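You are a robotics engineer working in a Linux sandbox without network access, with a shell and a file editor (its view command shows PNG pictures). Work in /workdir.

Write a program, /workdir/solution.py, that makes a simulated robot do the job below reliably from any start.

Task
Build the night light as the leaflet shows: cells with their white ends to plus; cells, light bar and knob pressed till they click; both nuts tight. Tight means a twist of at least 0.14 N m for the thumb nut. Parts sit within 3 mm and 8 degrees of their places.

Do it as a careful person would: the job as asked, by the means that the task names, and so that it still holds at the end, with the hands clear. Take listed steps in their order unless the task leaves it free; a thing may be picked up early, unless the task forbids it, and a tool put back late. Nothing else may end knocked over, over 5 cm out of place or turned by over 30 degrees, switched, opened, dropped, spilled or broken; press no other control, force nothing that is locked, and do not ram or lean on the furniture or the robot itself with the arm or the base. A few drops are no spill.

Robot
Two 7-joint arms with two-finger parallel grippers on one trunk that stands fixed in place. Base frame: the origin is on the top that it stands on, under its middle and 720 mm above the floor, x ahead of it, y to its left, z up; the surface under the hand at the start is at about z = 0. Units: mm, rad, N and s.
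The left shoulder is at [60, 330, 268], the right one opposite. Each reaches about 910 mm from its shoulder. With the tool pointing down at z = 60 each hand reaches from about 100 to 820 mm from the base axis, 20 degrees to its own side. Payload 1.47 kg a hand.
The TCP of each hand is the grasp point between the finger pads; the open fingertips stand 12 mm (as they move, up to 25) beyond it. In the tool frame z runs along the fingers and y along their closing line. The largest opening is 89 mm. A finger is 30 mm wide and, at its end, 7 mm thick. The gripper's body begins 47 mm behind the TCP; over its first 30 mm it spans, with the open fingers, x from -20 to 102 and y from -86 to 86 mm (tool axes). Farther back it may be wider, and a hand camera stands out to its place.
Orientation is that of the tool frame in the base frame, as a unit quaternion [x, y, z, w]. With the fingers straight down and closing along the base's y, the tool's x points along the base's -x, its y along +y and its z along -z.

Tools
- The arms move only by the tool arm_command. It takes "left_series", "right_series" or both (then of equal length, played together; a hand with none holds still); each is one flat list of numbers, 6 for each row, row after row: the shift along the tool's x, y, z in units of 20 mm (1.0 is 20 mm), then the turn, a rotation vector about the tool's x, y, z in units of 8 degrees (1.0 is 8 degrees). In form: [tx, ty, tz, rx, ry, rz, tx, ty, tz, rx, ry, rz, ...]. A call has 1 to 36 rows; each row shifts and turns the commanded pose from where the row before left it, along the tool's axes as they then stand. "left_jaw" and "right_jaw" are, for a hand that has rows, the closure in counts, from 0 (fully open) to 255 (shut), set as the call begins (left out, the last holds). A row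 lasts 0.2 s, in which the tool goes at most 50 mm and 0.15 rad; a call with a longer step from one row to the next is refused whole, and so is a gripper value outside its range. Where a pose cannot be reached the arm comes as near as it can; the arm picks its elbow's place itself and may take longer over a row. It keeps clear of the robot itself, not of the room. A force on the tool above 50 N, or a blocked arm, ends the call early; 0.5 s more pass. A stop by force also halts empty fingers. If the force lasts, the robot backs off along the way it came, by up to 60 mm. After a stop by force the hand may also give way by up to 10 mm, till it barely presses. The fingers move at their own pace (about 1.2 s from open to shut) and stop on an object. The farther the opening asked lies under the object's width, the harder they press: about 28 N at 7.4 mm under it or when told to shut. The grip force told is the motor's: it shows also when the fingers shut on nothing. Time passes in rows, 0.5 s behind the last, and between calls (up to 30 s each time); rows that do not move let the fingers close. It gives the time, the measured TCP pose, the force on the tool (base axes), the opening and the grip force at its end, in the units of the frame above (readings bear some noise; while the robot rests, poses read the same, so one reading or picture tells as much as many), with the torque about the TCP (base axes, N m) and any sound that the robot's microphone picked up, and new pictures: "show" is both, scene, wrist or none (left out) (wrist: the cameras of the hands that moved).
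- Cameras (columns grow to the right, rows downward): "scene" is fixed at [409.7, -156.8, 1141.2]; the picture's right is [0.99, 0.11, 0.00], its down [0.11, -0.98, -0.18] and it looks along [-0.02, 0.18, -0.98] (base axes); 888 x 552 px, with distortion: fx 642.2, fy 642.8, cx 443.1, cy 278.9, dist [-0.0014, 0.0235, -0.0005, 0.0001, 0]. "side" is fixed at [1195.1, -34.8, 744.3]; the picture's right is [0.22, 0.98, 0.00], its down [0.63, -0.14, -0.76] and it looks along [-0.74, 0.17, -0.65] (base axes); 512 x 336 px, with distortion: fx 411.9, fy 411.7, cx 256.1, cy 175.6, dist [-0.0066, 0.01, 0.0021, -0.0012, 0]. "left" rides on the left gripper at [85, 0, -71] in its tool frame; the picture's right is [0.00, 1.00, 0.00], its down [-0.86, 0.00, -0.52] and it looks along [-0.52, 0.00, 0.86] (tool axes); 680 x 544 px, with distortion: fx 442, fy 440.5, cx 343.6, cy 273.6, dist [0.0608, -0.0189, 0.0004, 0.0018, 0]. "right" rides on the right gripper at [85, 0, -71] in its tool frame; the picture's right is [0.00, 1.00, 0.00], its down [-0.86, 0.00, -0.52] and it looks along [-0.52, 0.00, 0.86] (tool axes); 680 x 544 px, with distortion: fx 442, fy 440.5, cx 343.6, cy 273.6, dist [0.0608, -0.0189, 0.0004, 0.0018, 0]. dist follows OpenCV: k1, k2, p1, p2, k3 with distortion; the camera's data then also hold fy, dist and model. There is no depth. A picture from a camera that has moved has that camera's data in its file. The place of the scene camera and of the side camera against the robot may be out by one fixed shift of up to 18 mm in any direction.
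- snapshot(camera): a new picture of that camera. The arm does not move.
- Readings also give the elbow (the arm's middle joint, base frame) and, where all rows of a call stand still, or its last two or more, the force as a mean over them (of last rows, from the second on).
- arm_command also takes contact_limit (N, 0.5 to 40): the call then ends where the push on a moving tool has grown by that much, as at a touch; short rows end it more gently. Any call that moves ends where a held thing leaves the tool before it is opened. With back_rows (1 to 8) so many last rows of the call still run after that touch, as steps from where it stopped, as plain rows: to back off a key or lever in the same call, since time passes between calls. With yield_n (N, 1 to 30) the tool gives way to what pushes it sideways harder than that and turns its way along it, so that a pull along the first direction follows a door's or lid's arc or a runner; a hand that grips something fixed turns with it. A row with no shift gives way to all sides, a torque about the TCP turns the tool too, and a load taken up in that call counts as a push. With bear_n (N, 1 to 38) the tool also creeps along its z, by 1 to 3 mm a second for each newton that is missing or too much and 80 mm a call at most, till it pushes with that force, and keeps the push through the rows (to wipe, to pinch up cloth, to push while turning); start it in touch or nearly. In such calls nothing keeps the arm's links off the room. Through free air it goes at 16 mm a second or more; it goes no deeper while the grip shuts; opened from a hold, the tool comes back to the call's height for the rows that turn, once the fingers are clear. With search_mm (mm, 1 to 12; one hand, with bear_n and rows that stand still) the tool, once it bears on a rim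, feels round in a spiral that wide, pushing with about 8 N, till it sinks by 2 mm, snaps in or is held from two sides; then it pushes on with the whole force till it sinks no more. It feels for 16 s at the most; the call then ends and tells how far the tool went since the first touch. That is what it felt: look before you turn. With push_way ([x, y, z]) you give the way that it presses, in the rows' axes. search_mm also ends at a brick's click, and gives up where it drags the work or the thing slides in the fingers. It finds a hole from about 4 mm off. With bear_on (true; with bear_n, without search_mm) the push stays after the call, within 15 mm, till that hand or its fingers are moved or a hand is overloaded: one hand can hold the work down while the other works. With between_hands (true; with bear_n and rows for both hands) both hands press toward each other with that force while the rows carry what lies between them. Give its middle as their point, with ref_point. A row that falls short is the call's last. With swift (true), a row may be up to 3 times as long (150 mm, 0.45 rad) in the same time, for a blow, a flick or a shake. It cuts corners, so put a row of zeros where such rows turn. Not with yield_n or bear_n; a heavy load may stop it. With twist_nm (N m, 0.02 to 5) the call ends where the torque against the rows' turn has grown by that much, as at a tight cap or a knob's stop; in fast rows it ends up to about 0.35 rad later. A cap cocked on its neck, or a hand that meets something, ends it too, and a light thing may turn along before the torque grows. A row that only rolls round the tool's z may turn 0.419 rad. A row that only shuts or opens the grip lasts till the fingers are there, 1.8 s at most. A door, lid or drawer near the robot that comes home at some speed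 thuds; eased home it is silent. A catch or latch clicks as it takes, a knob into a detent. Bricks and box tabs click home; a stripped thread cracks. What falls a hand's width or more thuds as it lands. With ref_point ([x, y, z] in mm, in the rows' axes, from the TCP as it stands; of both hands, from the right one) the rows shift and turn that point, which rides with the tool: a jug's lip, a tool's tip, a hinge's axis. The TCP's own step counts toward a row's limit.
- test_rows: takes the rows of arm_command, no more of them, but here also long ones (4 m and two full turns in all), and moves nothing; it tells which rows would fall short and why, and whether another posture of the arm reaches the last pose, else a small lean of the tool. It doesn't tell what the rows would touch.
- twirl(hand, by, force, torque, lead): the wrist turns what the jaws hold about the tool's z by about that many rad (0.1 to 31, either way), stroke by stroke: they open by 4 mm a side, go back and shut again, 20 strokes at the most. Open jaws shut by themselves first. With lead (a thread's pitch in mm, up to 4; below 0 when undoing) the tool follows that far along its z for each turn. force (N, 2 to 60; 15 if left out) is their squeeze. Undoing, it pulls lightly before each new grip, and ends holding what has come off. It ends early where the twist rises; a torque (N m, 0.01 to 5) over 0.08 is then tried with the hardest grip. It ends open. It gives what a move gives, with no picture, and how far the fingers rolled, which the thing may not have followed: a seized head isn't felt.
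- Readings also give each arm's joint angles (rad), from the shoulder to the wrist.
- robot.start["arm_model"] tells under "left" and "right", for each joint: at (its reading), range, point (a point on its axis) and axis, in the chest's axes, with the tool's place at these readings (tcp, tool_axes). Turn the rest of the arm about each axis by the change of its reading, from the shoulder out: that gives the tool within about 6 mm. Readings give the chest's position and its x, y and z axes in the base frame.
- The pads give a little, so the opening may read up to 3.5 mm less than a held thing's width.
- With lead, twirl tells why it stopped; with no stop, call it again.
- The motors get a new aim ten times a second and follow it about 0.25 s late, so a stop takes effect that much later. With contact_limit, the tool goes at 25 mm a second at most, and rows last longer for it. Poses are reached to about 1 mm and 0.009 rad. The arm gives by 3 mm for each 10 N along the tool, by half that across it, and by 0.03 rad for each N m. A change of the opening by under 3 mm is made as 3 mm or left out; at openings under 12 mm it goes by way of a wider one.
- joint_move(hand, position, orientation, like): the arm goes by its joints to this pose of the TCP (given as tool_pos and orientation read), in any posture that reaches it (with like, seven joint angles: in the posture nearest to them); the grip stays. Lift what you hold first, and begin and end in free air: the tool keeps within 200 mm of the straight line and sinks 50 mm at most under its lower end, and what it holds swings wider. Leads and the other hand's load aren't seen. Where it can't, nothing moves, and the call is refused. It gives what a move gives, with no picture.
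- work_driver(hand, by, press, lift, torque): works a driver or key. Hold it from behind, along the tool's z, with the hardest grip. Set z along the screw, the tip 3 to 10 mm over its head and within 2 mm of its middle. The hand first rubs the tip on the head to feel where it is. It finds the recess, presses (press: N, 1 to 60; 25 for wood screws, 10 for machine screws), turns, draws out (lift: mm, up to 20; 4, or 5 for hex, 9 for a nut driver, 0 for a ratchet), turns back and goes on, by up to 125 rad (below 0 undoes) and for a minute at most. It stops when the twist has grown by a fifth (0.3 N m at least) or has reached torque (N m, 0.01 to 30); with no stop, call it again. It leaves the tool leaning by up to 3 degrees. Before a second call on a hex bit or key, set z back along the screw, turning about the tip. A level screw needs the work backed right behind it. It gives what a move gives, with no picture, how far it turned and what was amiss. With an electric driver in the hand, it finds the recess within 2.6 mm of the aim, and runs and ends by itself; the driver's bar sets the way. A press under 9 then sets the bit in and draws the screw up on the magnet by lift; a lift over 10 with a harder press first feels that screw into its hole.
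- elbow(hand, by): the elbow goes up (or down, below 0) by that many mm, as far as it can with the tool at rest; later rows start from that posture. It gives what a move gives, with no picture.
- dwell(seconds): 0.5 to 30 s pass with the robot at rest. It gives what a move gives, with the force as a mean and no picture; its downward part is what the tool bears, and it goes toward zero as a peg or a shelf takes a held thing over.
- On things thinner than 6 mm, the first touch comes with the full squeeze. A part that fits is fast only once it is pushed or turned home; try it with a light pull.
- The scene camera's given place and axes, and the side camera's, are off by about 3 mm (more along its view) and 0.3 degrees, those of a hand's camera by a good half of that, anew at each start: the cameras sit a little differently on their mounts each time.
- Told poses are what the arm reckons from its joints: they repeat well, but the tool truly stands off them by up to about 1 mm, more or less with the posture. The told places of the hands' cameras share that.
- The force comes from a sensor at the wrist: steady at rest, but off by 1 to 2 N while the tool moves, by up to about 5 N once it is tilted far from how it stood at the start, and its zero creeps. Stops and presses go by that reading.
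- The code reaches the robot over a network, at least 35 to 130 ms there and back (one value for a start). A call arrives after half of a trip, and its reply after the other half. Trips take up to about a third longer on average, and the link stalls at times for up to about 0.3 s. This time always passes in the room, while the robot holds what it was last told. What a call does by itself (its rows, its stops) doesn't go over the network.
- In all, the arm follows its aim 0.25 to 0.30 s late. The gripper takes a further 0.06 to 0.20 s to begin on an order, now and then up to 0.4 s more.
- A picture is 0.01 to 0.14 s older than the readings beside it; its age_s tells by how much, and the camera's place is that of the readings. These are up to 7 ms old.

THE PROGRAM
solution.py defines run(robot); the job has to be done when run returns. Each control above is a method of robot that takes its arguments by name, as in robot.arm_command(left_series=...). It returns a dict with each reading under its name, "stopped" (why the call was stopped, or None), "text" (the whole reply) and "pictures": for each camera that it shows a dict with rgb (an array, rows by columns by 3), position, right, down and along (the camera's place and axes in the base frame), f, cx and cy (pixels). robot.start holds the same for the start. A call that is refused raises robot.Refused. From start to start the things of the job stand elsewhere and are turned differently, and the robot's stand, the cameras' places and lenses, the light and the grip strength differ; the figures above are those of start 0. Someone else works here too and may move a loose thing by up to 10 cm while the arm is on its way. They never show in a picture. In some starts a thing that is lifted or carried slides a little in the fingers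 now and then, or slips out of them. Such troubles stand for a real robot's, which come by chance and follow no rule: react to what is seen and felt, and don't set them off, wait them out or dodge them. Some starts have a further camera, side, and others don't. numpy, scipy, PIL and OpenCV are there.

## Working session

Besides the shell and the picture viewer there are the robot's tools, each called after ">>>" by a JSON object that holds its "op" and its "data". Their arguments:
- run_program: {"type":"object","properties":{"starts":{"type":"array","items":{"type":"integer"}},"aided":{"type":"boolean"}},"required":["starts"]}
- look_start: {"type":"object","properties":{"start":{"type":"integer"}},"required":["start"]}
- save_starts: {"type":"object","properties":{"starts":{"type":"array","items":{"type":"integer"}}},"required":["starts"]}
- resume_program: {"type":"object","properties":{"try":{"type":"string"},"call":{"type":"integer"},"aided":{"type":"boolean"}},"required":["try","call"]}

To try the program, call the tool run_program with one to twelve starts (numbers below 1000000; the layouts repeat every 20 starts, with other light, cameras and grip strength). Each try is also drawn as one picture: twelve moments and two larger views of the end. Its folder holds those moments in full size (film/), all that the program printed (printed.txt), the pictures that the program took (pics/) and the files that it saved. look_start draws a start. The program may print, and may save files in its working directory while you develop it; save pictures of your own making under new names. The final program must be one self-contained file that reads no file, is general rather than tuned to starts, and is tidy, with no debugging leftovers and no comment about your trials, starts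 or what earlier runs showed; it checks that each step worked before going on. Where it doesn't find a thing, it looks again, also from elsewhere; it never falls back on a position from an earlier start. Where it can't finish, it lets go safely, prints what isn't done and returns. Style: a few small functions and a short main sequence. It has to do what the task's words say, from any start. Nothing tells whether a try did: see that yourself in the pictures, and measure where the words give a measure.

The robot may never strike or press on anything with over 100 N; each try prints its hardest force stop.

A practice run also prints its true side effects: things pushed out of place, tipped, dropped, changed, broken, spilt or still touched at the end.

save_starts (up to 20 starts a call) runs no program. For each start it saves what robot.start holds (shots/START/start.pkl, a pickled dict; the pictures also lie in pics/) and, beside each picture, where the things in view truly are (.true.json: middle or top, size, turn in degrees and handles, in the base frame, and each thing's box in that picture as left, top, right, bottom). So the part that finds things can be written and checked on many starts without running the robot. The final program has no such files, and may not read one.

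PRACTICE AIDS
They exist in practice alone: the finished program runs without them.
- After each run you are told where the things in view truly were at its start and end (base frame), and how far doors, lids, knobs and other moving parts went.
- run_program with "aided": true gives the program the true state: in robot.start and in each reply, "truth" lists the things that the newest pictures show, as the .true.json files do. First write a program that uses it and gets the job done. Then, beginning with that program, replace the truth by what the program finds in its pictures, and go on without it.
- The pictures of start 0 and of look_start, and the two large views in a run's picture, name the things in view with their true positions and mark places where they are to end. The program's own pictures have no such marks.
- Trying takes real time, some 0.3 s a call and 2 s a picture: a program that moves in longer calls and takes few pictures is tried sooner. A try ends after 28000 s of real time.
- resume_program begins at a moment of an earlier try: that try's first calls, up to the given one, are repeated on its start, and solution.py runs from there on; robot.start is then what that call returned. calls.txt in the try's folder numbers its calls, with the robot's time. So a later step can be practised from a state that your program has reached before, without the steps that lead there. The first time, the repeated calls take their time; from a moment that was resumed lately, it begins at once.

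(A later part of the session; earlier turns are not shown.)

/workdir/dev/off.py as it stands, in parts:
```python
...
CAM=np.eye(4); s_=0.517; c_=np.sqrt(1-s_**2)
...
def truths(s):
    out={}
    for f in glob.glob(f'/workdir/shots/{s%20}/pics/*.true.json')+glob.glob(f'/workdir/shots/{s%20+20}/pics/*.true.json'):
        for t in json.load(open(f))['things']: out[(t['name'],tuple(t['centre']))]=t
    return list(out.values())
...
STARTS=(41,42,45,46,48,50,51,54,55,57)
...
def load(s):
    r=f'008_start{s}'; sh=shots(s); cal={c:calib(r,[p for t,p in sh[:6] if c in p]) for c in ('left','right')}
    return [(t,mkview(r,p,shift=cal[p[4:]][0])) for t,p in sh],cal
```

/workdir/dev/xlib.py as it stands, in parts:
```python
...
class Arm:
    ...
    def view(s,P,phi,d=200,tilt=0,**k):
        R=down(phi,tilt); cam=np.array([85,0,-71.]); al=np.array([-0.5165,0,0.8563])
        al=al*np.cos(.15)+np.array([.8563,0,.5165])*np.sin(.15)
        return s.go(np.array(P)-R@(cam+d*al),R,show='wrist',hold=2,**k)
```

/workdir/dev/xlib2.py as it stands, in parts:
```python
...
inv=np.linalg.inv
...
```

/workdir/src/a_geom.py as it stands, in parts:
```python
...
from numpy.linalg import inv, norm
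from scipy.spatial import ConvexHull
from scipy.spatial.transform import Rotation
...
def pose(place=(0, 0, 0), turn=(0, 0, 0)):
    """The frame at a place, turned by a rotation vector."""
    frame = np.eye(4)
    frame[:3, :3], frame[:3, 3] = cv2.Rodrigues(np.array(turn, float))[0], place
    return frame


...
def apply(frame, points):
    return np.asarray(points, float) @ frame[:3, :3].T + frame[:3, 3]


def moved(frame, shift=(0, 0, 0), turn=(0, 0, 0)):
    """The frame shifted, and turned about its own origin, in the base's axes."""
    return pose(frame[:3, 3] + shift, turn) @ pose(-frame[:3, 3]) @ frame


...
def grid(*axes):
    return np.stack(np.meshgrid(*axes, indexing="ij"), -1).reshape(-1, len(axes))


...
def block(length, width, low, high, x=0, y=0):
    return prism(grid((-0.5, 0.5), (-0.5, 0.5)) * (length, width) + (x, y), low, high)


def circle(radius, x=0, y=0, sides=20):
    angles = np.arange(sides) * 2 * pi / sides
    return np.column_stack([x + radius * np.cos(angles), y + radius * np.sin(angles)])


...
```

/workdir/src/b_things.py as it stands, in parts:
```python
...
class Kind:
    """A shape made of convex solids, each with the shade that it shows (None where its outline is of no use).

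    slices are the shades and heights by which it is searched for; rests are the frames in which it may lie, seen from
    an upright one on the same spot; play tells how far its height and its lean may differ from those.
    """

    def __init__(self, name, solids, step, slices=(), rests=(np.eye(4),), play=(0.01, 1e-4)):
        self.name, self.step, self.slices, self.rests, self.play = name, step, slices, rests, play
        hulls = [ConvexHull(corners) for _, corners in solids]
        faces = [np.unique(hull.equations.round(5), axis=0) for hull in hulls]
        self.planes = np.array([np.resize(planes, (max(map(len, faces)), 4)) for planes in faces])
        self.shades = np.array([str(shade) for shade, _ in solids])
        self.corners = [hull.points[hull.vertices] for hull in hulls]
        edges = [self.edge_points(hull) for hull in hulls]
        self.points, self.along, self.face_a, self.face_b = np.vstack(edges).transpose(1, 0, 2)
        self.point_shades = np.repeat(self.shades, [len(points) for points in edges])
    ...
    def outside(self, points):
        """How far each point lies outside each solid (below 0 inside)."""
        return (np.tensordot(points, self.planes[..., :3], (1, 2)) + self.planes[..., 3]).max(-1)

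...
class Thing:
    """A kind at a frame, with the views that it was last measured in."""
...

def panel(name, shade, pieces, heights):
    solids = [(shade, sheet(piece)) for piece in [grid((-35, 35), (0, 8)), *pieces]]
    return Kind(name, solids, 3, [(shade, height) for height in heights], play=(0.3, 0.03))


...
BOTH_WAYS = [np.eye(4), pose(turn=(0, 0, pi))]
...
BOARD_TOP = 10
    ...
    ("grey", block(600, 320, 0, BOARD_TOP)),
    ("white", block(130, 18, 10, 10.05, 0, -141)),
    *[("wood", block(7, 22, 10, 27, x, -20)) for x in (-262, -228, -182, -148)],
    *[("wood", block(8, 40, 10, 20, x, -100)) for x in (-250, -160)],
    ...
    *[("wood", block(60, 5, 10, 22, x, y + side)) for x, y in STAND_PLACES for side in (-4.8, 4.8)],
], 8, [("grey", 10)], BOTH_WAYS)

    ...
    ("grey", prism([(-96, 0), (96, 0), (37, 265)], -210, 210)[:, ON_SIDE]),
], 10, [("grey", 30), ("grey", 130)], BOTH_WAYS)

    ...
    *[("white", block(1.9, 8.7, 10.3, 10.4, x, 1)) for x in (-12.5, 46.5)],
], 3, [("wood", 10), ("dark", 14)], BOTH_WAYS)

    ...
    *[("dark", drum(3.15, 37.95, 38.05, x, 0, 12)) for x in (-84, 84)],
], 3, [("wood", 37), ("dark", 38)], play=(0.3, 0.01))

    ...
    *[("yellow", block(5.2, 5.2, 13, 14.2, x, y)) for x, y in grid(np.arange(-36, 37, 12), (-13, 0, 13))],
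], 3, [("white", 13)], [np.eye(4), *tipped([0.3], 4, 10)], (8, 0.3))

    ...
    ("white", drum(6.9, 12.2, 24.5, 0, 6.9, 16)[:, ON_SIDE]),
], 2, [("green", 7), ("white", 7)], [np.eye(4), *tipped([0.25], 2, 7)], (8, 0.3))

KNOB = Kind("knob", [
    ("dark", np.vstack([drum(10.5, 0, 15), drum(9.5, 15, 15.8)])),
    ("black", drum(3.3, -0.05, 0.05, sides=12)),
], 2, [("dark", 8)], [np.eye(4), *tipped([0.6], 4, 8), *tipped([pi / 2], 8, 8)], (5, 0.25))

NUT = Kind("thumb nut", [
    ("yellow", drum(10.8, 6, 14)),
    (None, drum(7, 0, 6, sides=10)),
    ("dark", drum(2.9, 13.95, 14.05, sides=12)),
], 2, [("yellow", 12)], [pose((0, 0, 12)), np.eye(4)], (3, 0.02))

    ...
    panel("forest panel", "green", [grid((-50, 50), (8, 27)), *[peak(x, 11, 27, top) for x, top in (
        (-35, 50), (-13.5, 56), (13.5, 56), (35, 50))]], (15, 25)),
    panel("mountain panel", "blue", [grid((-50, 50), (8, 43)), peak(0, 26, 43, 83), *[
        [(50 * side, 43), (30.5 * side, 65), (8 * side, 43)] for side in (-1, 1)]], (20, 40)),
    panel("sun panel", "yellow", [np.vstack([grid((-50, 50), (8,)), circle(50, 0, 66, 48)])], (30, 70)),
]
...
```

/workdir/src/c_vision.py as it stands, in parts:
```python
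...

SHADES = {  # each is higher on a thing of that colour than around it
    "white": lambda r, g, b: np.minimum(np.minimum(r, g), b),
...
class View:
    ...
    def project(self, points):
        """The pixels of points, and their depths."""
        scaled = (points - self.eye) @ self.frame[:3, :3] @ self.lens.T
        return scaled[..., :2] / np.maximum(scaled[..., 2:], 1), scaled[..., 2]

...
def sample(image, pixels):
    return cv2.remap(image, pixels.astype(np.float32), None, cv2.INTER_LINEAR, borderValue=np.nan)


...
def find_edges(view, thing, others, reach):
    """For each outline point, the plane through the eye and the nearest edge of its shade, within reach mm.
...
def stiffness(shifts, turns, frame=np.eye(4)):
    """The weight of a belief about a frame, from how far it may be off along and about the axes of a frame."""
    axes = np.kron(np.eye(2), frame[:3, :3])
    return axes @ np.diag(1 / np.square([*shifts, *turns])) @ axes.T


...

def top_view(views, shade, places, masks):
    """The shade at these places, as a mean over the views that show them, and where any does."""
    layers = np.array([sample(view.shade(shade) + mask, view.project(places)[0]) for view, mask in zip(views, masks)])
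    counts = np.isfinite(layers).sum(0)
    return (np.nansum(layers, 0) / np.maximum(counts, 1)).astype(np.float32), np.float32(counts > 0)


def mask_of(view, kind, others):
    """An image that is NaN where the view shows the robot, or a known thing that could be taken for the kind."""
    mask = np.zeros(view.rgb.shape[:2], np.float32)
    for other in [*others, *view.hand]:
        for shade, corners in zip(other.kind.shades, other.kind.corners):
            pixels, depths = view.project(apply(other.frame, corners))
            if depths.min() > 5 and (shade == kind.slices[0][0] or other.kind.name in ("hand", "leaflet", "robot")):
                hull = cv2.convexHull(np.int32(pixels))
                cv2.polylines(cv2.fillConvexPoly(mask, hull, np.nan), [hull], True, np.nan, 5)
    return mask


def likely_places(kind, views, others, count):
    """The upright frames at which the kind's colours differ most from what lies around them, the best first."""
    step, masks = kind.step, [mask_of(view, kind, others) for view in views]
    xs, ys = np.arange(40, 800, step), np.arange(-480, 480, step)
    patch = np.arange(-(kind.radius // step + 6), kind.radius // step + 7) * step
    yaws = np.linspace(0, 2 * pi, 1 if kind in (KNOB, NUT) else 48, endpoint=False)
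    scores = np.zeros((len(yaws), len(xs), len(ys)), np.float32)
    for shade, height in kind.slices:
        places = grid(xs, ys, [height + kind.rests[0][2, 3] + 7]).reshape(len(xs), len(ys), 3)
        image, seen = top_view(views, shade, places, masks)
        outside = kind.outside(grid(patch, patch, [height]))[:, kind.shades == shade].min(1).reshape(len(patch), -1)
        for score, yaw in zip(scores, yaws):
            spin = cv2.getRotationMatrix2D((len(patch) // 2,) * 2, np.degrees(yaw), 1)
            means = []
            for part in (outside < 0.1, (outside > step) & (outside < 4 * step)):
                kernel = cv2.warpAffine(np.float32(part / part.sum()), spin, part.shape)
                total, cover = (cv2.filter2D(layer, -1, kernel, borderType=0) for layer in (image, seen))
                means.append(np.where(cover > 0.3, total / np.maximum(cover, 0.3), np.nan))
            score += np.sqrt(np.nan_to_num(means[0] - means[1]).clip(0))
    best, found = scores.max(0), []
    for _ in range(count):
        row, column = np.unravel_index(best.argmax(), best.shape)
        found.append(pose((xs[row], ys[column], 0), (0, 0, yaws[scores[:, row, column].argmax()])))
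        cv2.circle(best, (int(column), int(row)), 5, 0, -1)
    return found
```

View /workdir/v/a.png

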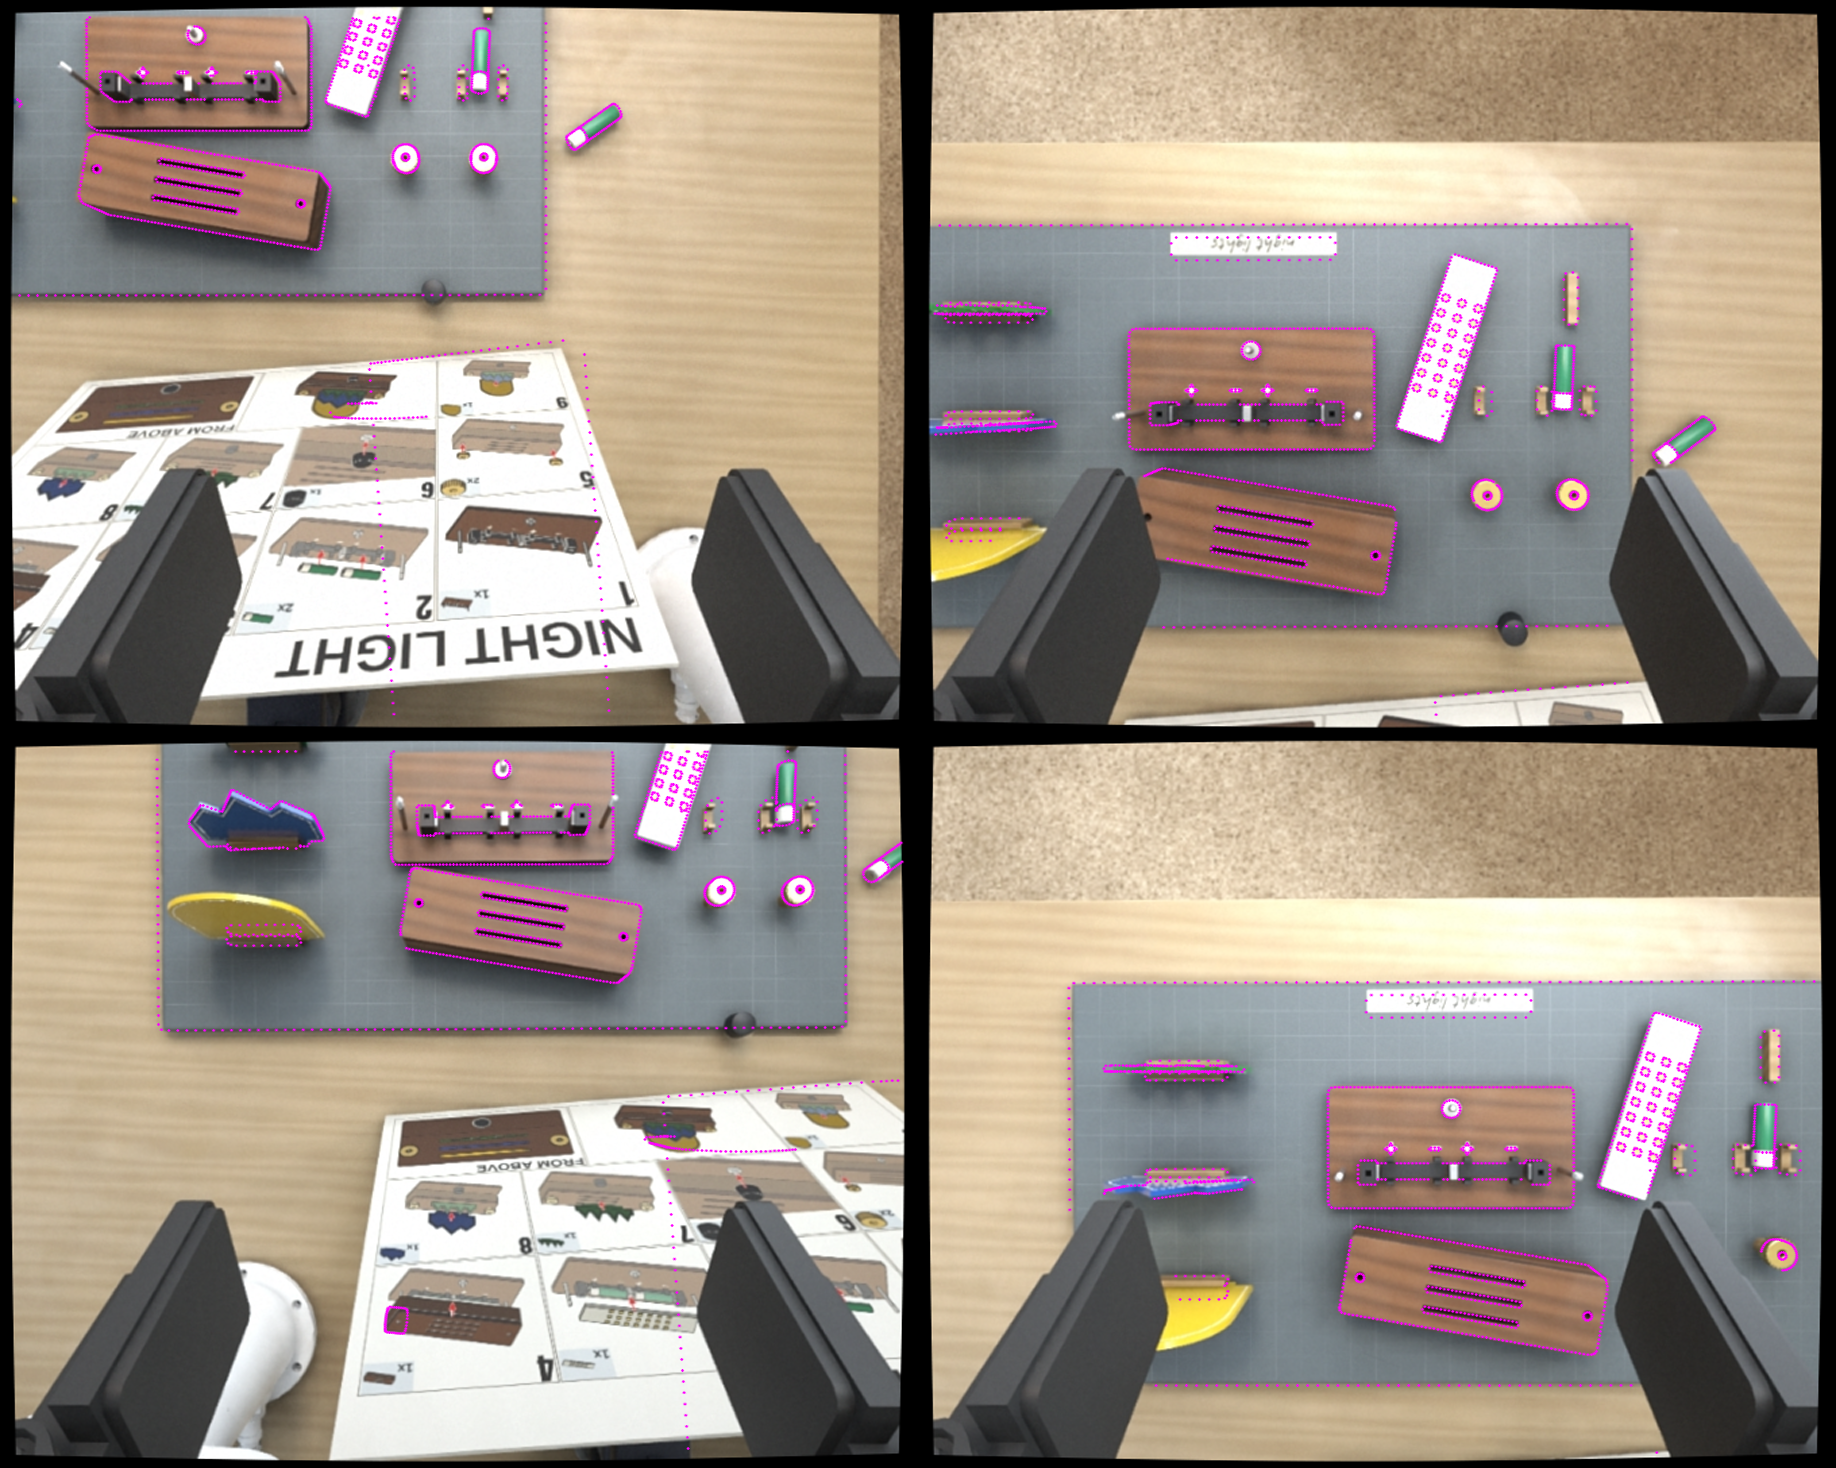

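```bash
cd /workdir; python - <<'E'
s=open('src/c_vision.py').read()
a=s.index('def top_view'); b=s.index('def mask_of'); c=s.index('def likely_places')
s=s[:a]+s[b:c]+'''def contrast_pairs(kind, shade, plane):
    """Pairs of points in a plane through the kind, one just inside and one just outside its solids of that shade."""
    span = np.arange(-1.6 * kind.radius - 10, 1.6 * kind.radius + 10, kind.step)
    points = apply(plane, grid(span, span, [0]))
    inside = (kind.outside(points)[:, kind.shades == shade].min(1) < 0.1).reshape(len(span), -1)
    depths, nearest = distance_transform_edt(binary_dilation(inside), return_indices=True)
    points, chosen = points.reshape(len(span), -1, 3), inside & (depths < 4.5)
    return np.random.default_rng(0).permutation(np.stack([points[chosen], points[tuple(nearest)][chosen]], 1))[:60]


def likely_places(kind, views, others, count):
    """The upright frames at which the kind's outline shows the most contrast, the best first."""
    step, masks = kind.step, [mask_of(view, kind, others) for view in views]
    border = int(1.6 * kind.radius / step) + 8
    xs, ys = (np.arange(low - border * step, high + border * step, step) for low, high in WORK_AREA)

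    @lru_cache(None)
    def layer(shade, height):
        places = grid(xs, ys, [height]).reshape(len(xs), len(ys), 3)
        seen = np.array([sample(view.shade(shade) + mask, view.project(places)[0]) for view, mask in zip(views, masks)])
        return cv2.divide(np.nansum(seen, 0), np.isfinite(seen).sum(0, np.float32))

    def shifted(shade, point):
        row, column, level = np.round(point / (step, step, 2 * step)).astype(int) + (border, border, 0)
        return layer(shade, 2 * step * level)[row:row + len(xs) - 2 * border, column:column + len(ys) - 2 * border]

    yaws = np.linspace(0, 2 * pi, 1 if kind in (KNOB, NUT) else 48, endpoint=False)
    scores = np.zeros((len(yaws), len(xs) - 2 * border, len(ys) - 2 * border), np.float32)
    for shade, plane in kind.slices:
        pairs = contrast_pairs(kind, shade, plane)
        for score, yaw in zip(scores, yaws):
            for inner, outer in apply(pose((0, 0, kind.level), (0, 0, yaw)), pairs):
                score += cv2.patchNaNs(shifted(shade, inner) - shifted(shade, outer), 0).clip(-40, 40) / len(pairs)
    best, found = scores.max(0), []
    for _ in range(count):
        row, column = np.unravel_index(best.argmax(), best.shape)
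        found.append(pose((xs[row + border], ys[column + border], 0), (0, 0, yaws[scores[:, row, column].argmax()])))
        cv2.circle(best, (int(column), int(row)), 4, -99, -1)
    return found
'''
s=s.replace('''SHADES = {''','''WORK_AREA = (50, 760), (-450, 450)
SHADES = {''')
open('src/c_vision.py','w').write(s)
s=open('src/a_geom.py').read()
s=s.replace('from scipy.spatial import ConvexHull','from scipy.ndimage import binary_dilation, distance_transform_edt\nfrom scipy.spatial import ConvexHull')
open('src/a_geom.py','w').write(s)
s=open('src/b_things.py').read()
s=s.replace('''    slices are the shades and heights by which it is searched for; rests are the frames in which it may lie, seen from
    an upright one on the same spot; play tells how far its height and its lean may differ from those.
    """

    def __init__(self, name, solids, step, slices=(), rests=(np.eye(4),), play=(0.01, 1e-4)):
        self.name, self.step, self.slices, self.rests, self.play = name, step, slices, rests, play''','''    It is searched for by its slices (shades and planes) at about the height level. rests are the frames in which it may
    lie, seen from an upright one on the same spot; play tells how far its height and its lean may differ from those.
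    """

    def __init__(self, name, solids, step, slices=(), level=0, rests=(np.eye(4),), play=(0.01, 1e-4)):
        self.name, self.step, self.slices, self.level, self.rests, self.play = name, step, slices, level, rests, play''')
s=s.replace('''def panel(name, shade, pieces, heights):''','''def flat(height):
    return pose((0, 0, height))


def panel(name, shade, pieces):''')
s=s.replace('''[(shade, height) for height in heights], play=(0.3, 0.03))''','''[(shade, pose((0, 0, 40), (pi / 2, 0, 0)))], BOARD_TOP, play=(0.3, 0.02))''')
s=s.replace('''], 8, [("grey", 10)], BOTH_WAYS)''','''], 8, [("grey", flat(10))], 0, BOTH_WAYS)''')
s=s.replace('''[("grey", 30), ("grey", 130)], BOTH_WAYS)''','''[("grey", pose((0, -29.5, 132.5), (np.arctan2(265, 133), 0, 0)))])''')
s=s.replace('''[("wood", 10), ("dark", 14)], BOTH_WAYS)''','''[("wood", flat(10)), ("dark", flat(14))], BOARD_TOP, BOTH_WAYS)''')
s=s.replace('''[("wood", 37), ("dark", 38)], play''','''[("wood", flat(38)), ("dark", flat(38))], BOARD_TOP, play''')
s=s.replace('''[("white", 13)], [''','''[("white", flat(13))], 10, [''')
s=s.replace('''[("green", 7), ("white", 7)], [''','''[("green", flat(7)), ("white", flat(7))], 6, [''')
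s=s.replace('''[("dark", 8)], [''','''[("dark", flat(8))], 8, [''')
s=s.replace('''[("yellow", 12)], [''','''[("yellow", flat(13))], 20, [''')
s=s.replace(''']], (15, 25)),''',''']]),''').replace(''']], (20, 40)),''',''']]),''').replace('''])], (30, 70)),''','''])]),''')
s=s.replace('block(130, 18, 10, 10.05, 0, -141)','block(130, 18, 10, 10.05, 0, -145)').replace('-182, -148','-180, -146').replace('(-262, -228,','(-262, -228,')
open('src/b_things.py','w').write(s)
E
python dev/t1.py 41 42 45
```

```text
== 41 {'left': (array([-1.6, -1.8,  1.3]), np.float64(0.76)), 'right': (array([-1.7, -0.5,  1.9]), np.float64(0.86))}
board          s 0.45 next 0.33 rank 0 0.8s yaw 90 tilt 0 [ 0.   1.3 -0.5] 90.0 0
leaflet        s 0.33 next 0.25 rank 0 0.2s yaw 94 tilt 0 [-1.4 -0.4 -0.5] 94.0 0
base           s 0.49 next 0.25 rank 0 1.5s yaw 90 tilt 0 [-0.2  0.6 -0. ] 90.0 0
cover          s 0.59 next 0.31 rank 0 1.0s yaw -100 tilt 0 [-0.3  0.2 -0.2] -100.0 0
forest panel   s 0.59 next 0.46 rank 0 0.6s yaw -90 tilt 1 [ 0.3 11.7 -0. ] 90.0 0
mountain panel s 0.34 next 0.20 rank 0 0.7s yaw 93 tilt 2 [-2.6 -8.5 -0.5] 90.0 0
sun panel      s 0.71 next 0.10 rank 0 0.9s yaw -90 tilt 2 [-0.1 -0.  -0.1] 90.0 1
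light bar      s 0.55 next 0.40 rank 0 2.7s yaw 162 tilt 2 [0.3 1.2 1.9] 162.0 1
thumb nut      s 0.54 next 0.51 rank 0 0.3s yaw -3 tilt 0 [0.4 1.  1.5] 90.0 0
thumb nut      s 0.51 next 0.34 rank 0 0.3s yaw -1 tilt 0 [0.2 0.8 1.6] 90.0 0
cell           s 0.58 next 0.55 rank 1 1.2s yaw 178 tilt 3 [-0.2  1.4  2.4] 178.0 0
cell           s 0.55 next 0.14 rank 0 1.2s yaw 126 tilt 2 [0.1 0.9 0.6] 126.0 18
knob           s 0.66 next 0.41 rank 2 1.9s yaw -1 tilt 2 [ 0.6  0.9 -0.1] 8.0 0
== 42 {'left': (array([-1. ,  0.4, -0.2]), np.float64(0.84)), 'right': (array([-3. , -0.1,  0.7]), np.float64(0.8))}
board          s 0.15 next 0.07 rank 0 0.8s yaw 45 tilt 0 [ 2.2  2.5 -0.5] 45.0 0
leaflet        s 0.15 next 0.06 rank 0 0.2s yaw 44 tilt 0 [ 0.2 -7.6 -0.5] 44.0 0
base           s 0.33 next 0.18 rank 0 1.7s yaw 45 tilt 0 [1.  3.4 0. ] 45.0 0
cover          s 0.37 next 0.22 rank 0 1.0s yaw 58 tilt 0 [ 0.2 -4.  -0.1] -123.0 0
forest panel   s 0.13 next 0.10 rank 3 0.5s yaw 141 tilt 0 [-557.5 -234.7  -10. ] 45.0 0
mountain panel s 0.22 next 0.13 rank 0 0.7s yaw 45 tilt 0 [ 0.2  4.4 -0.5] 45.0 0
sun panel      s 0.29 next 0.15 rank 1 0.9s yaw 45 tilt 1 [-0.1  4.6  0. ] 45.0 1
light bar      s 0.55 next 0.39 rank 0 1.6s yaw -11 tilt 15 [ 0.7  2.6 -0.4] -11.0 13
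thumb nut      s 0.40 next 0.38 rank 0 0.2s yaw 0 tilt 0 [ -1.2   3.4 -10.9] 45.0 0
thumb nut      s 0.38 next 0.35 rank 0 0.2s yaw 0 tilt 0 [ -0.2   4.6 -10.2] 45.0 0
cell           s 0.46 next 0.30 rank 0 1.0s yaw -150 tilt 17 [0.5 3.8 3.4] -152.0 0
cell           s 0.22 next 0.17 rank 2 1.2s yaw -47 tilt 13 [66.   9.1 13.2] -152.0 0
knob           s 0.56 next 0.34 rank 0 1.3s yaw -86 tilt 33 [ 1.3  2.8 -1.2] -166.0 33
== 45 {'left': (array([ 1.6, -1.6, -1.5]), np.float64(0.81)), 'right': (array([-2.2, -0.5,  2.6]), np.float64(0.86))}
board          s 0.40 next 0.24 rank 0 0.8s yaw 90 tilt 0 [-1.   0.9 -0.5] 90.0 0
leaflet        s 0.33 next 0.24 rank 0 0.3s yaw 94 tilt 0 [-0.6  0.7 -0.5] 94.0 0
base           s 0.59 next 0.26 rank 0 1.7s yaw 90 tilt 0 [-0.7  0.5 -0. ] 90.0 0
cover          s 0.55 next 0.31 rank 0 1.1s yaw 106 tilt 0 [-0.5  0.5  0. ] 106.0 0
forest panel   s 0.58 next 0.41 rank 0 0.6s yaw -91 tilt 2 [ 0.2  0.6 -0. ] 90.0 0
mountain panel s 0.31 next 0.08 rank 0 0.8s yaw -88 tilt 3 [-2.6  4.  -0.6] 90.0 0
sun panel      s 0.76 next 0.20 rank 0 0.8s yaw 89 tilt 0 [-0.3  0.5  0. ] 90.0 0
light bar      s 0.64 next 0.47 rank 0 2.4s yaw 11 tilt 26 [-1.1  0.9  0.2] -169.0 26
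thumb nut      s 0.61 next 0.53 rank 0 0.3s yaw -0 tilt 0 [-1.3  0.1 -0.4] 90.0 0
thumb nut      s 0.53 next 0.21 rank 0 0.3s yaw -2 tilt 0 [-1.   0.4  0.7] 90.0 0
cell           s 0.65 next 0.64 rank 0 1.2s yaw -26 tilt 3 [-1.7  0.6 -1.2] -25.0 0
cell           s 0.64 next 0.26 rank 0 1.2s yaw -35 tilt 2 [-1.3  0.8 -0. ] -35.0 0
knob           s 0.63 next 0.35 rank 0 1.4s yaw -158 tilt 87 [-1.6  0.6 -1.5] -99.0 90
```

View /workdir/v/a.png

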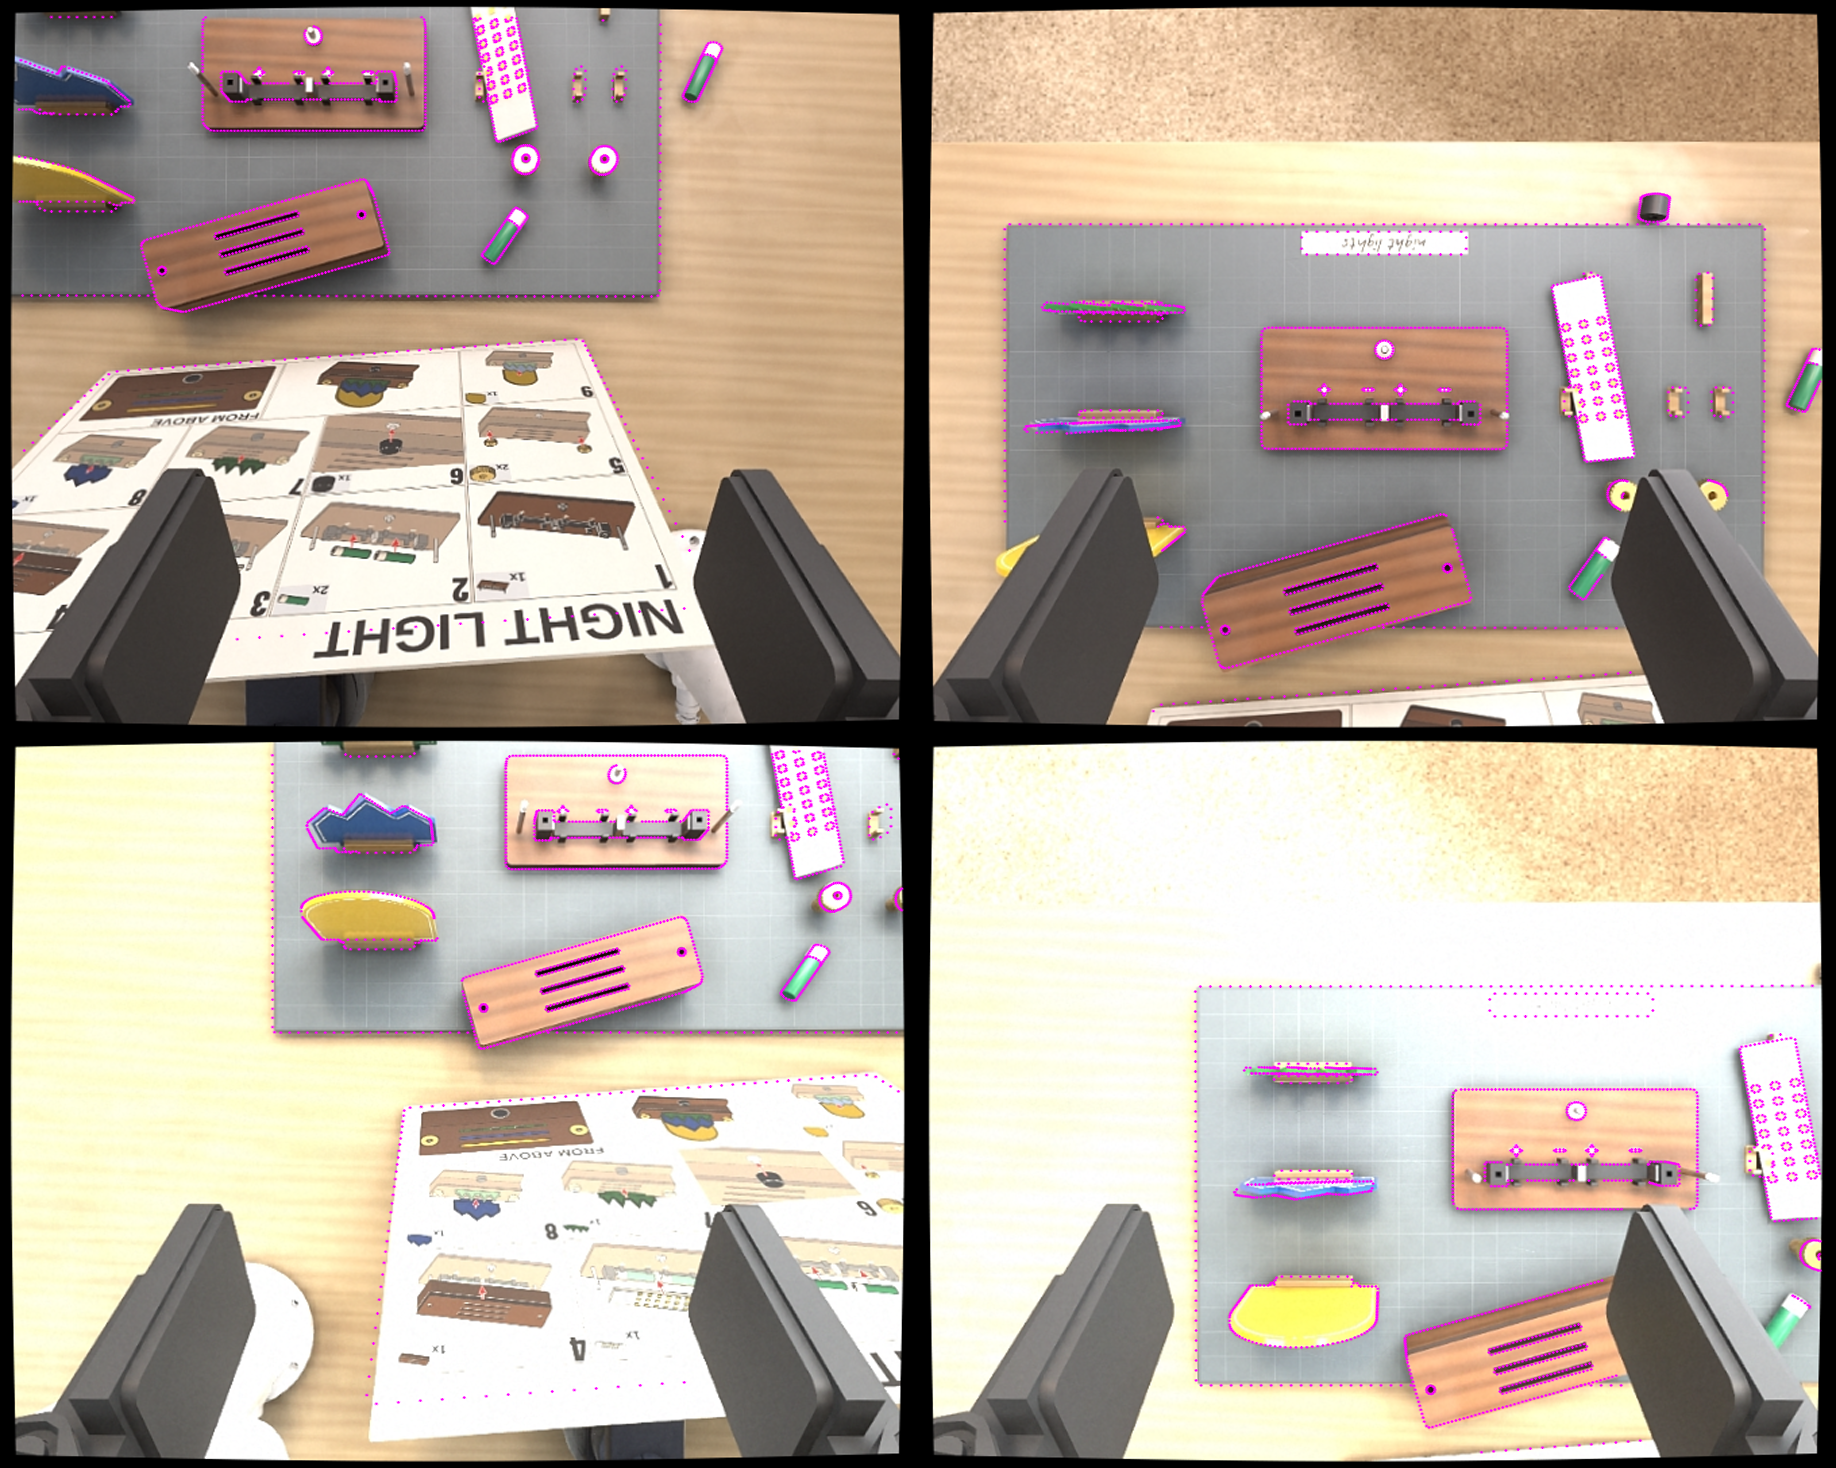

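```bash
cd /workdir; cat > dev/t6.py <<'E'
"""bundle: right camera mount from base + cover"""
from off import *
from scipy.optimize import least_squares
import pickle
def tpose(t,z): return pose((*t['centre'][:2],z),(0,0,np.radians(t['yaw'])))
def setup(s):
    T=truths(s); g=lambda n:[t for t in T if n in t['name']]
    b=g('light base')[0]; B=tpose(b,10); board=Thing(BOARD,B@pose((0,30,-10)))
    th=[Thing(BASE,B),Thing(COVER,tpose(g('cover')[0],10))]
    others=[board,Thing(STAND,np.eye(4))]+[Thing(LEAFLET,tpose(t,0)) for t in g('leaflet')]+[Thing(k,tpose(g(k.name)[0],10)) for k in PANELS]
    return th,others
if __name__=='__main__':
  out={}
  for s in STARTS:
    al,cal=load(s); th,others=setup(s)
    for cam in ('right','left'):
        vs=[v for t,v in al if cam in v.name]; obs=[]
        for k,t in enumerate(th):
            oth=others+[th[1-k]]
            for v in vs:
                F,sc=fit(t.kind,t.frame,stiffness((5,5,.01),(1e-4,1e-4,.03)),[v],oth,(5,3,1.5,.8))
                e=find_edges(v,Thing(t.kind,F),oth+v.hand,.8)
                if sc>.3 and len(e)>80 and norm((F-t.frame)[:3,3])<8:
                    N=e[:,3:6]@v.frame[:3,:3]; obs.append((k,v,e[:,:3],N,e[:,7]/np.hypot(.6*e[:,8],.2)))
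        def res(x):
            o=[]
            for i,(k,v,P,N,w) in enumerate(obs):
                F=moved(th[k].frame,x[6+4*k:9+4*k],(0,0,x[9+4*k])); C=v.tool@pose(x[:3])@CAM@pose(turn=x[3:6])
                o.append(w*((apply(inv(C)@F,P))*N).sum(1))
            return np.concatenate(o+[x[[8,12]]*3,x[3:6]*100,x[:3]*.3])
        r=least_squares(res,np.zeros(14),loss='cauchy',f_scale=1,x_scale=[1,1,1,.003,.003,.003,1,1,1,.01,1,1,1,.01])
        x=r.x; C=pose(x[:3])@CAM@pose(turn=x[3:6]); Cf=pose(cal[cam][0])@CAM
        # where the finger-calibrated camera puts a point that truly is at the TCP+10
        p=np.array([0,0,8.]); d=apply(Cf@inv(C),p)-p
        print(s,cam,len(obs),'t',x[:3].round(1),'rot deg',np.degrees(x[3:6]).round(2),'finger',cal[cam][0].round(1),'err at tip',d.round(2),'z',x[[8,12]].round(1),'mad',np.median(abs(r.fun)).round(2),flush=True)
        out[s,cam]=(x,d)
  pickle.dump(out,open('/workdir/dev/bundle.pkl','wb'))
  for cam in ('right','left'):
    D=np.array([v[1] for k,v in out.items() if k[1]==cam]); print(cam,D.mean(0).round(2),D.std(0).round(2))
E
time python dev/t6.py
```

```text
41 right 18 t [-1.5 -0.5  1.7] rot deg [0.04 0.08 0.07] finger [-1.7 -0.5  1.9] err at tip [-0.22 -0.09  0.19] z [0.4 0.1] mad 0.23
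41 left 11 t [  -2.8 -489.2   -2.6] rot deg [-0.16  0.08  0.06] finger [-1.6 -1.8  1.3] err at tip [  1.49 487.3    5.  ] z [2.6 3.4] mad 0.25
42 right 9 t [-2.4 -1.6  0.9] rot deg [-0.19  0.4   0.07] finger [-3.  -0.1  0.7] err at tip [-0.32  0.83  0.1 ] z [0.9 0.2] mad 0.23
42 left 11 t [-1.7 -1.3 -0.9] rot deg [ 0.02 -0.08  0.18] finger [-1.   0.4 -0.2] err at tip [0.69 1.89 0.69] z [ 0.6 -0.2] mad 0.28
45 right 15 t [-2.1 -0.9  1.8] rot deg [0.16 0.08 0.03] finger [-2.2 -0.5  2.6] err at tip [-0.38  0.28  0.58] z [0.2 0.2] mad 0.2
45 left 11 t [ 1.1 -0.8 -1.9] rot deg [ 0.18  0.27 -0.11] finger [ 1.6 -1.6 -1.5] err at tip [ 0.28 -1.32  0.14] z [-0.1 -0.5] mad 0.17
46 right 12 t [-0.4  1.   0.2] rot deg [ 0.1  -0.03 -0.12] finger [-0.1  0.5  2. ] err at tip [ 0.13 -0.49  1.64] z [1.6 1.4] mad 0.19
46 left 11 t [-1.4  0.3 -1.1] rot deg [-0.07 -0.05 -0.23] finger [-0.5  0.3 -0.3] err at tip [1.05 0.03 0.86] z [-0.3 -0.4] mad 0.25
48 right 16 t [ 2.7 -0.3 -2.7] rot deg [-0.12  0.17  0.18] finger [ 2.   0.1 -3.3] err at tip [-0.45  0.16 -0.41] z [-0.2 -0. ] mad 0.18
48 left 14 t [ 1.3 -1.6  0.5] rot deg [0.04 0.41 0.01] finger [1.4 0.2 0.3] err at tip [-0.02  1.05 -0.27] z [-1.2 -1. ] mad 0.2
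50 right 17 t [ 0.3 -0.  -1.9] rot deg [-0.01 -0.15 -0.13] finger [-0.2 -0.6 -1.3] err at tip [-0.47 -0.33  0.6 ] z [2.1 2.3] mad 0.14
50 left 9 t [ 0.9 -2.5 -6. ] rot deg [0.07 0.26 0.08] finger [ 2.  -1.4 -4.1] err at tip [0.96 0.6  1.79] z [ 0.2 -0.2] mad 0.18
51 right 12 t [ 0.4 -1.7 -1.2] rot deg [-0.14  0.12  0.12] finger [ 0.1 -1.5 -1.1] err at tip [-0.09 -0.    0.33] z [0.2 0.1] mad 0.2
51 left 11 t [0.1 0.5 0.3] rot deg [-0.03 -0.01  0.13] finger [ 1.1 -0.8  0.9] err at tip [ 1.03 -1.15  0.61] z [-0.3 -0.3] mad 0.23
54 right 12 t [ 0.5 -0.3 -2.2] rot deg [ 0.15 -0.1  -0.17] finger [ 0.7 -1.  -0.8] err at tip [ 0.01 -0.66  1.26] z [1.7 1.9] mad 0.18
54 left 11 t [-0.9 -1.5  2.8] rot deg [-0.16  0.19  0.02] finger [-0.5 -0.5  3.6] err at tip [0.55 0.63 1.05] z [-0.1  0.2] mad 0.21
55 right 11 t [ 0.6 -0.8 -4.2] rot deg [ 0.05 -0.01  0.11] finger [ 0.5 -1.2 -3. ] err at tip [-0.2  -0.34  1.19] z [1.3 1.4] mad 0.18
55 left 11 t [ 0.2 -1.1 -2.9] rot deg [ 0.3   0.05 -0.13] finger [ 1.4 -0.5 -0.9] err at tip [0.8  0.48 1.54] z [-0.  0.] mad 0.17
57 right 15 t [-0.8 -0.6  3.4] rot deg [-0.22  0.17 -0.01] finger [-1.3 -0.3  2.5] err at tip [-0.15 -0.04 -0.61] z [-0.5 -0.7] mad 0.17
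57 left 11 t [ 0.2  0.6 -1.1] rot deg [ 0.03  0.05 -0.15] finger [0.3 1.  0.3] err at tip [0.01 0.21 1.34] z [-0.1  0.1] mad 0.17
right [-0.21 -0.07  0.49] [0.19 0.41 0.68]
left [ 0.68 48.97  1.27] [  0.46 146.11   1.38]
real	0m21.711s
user	0m24.523s
sys	0m0.979s
```

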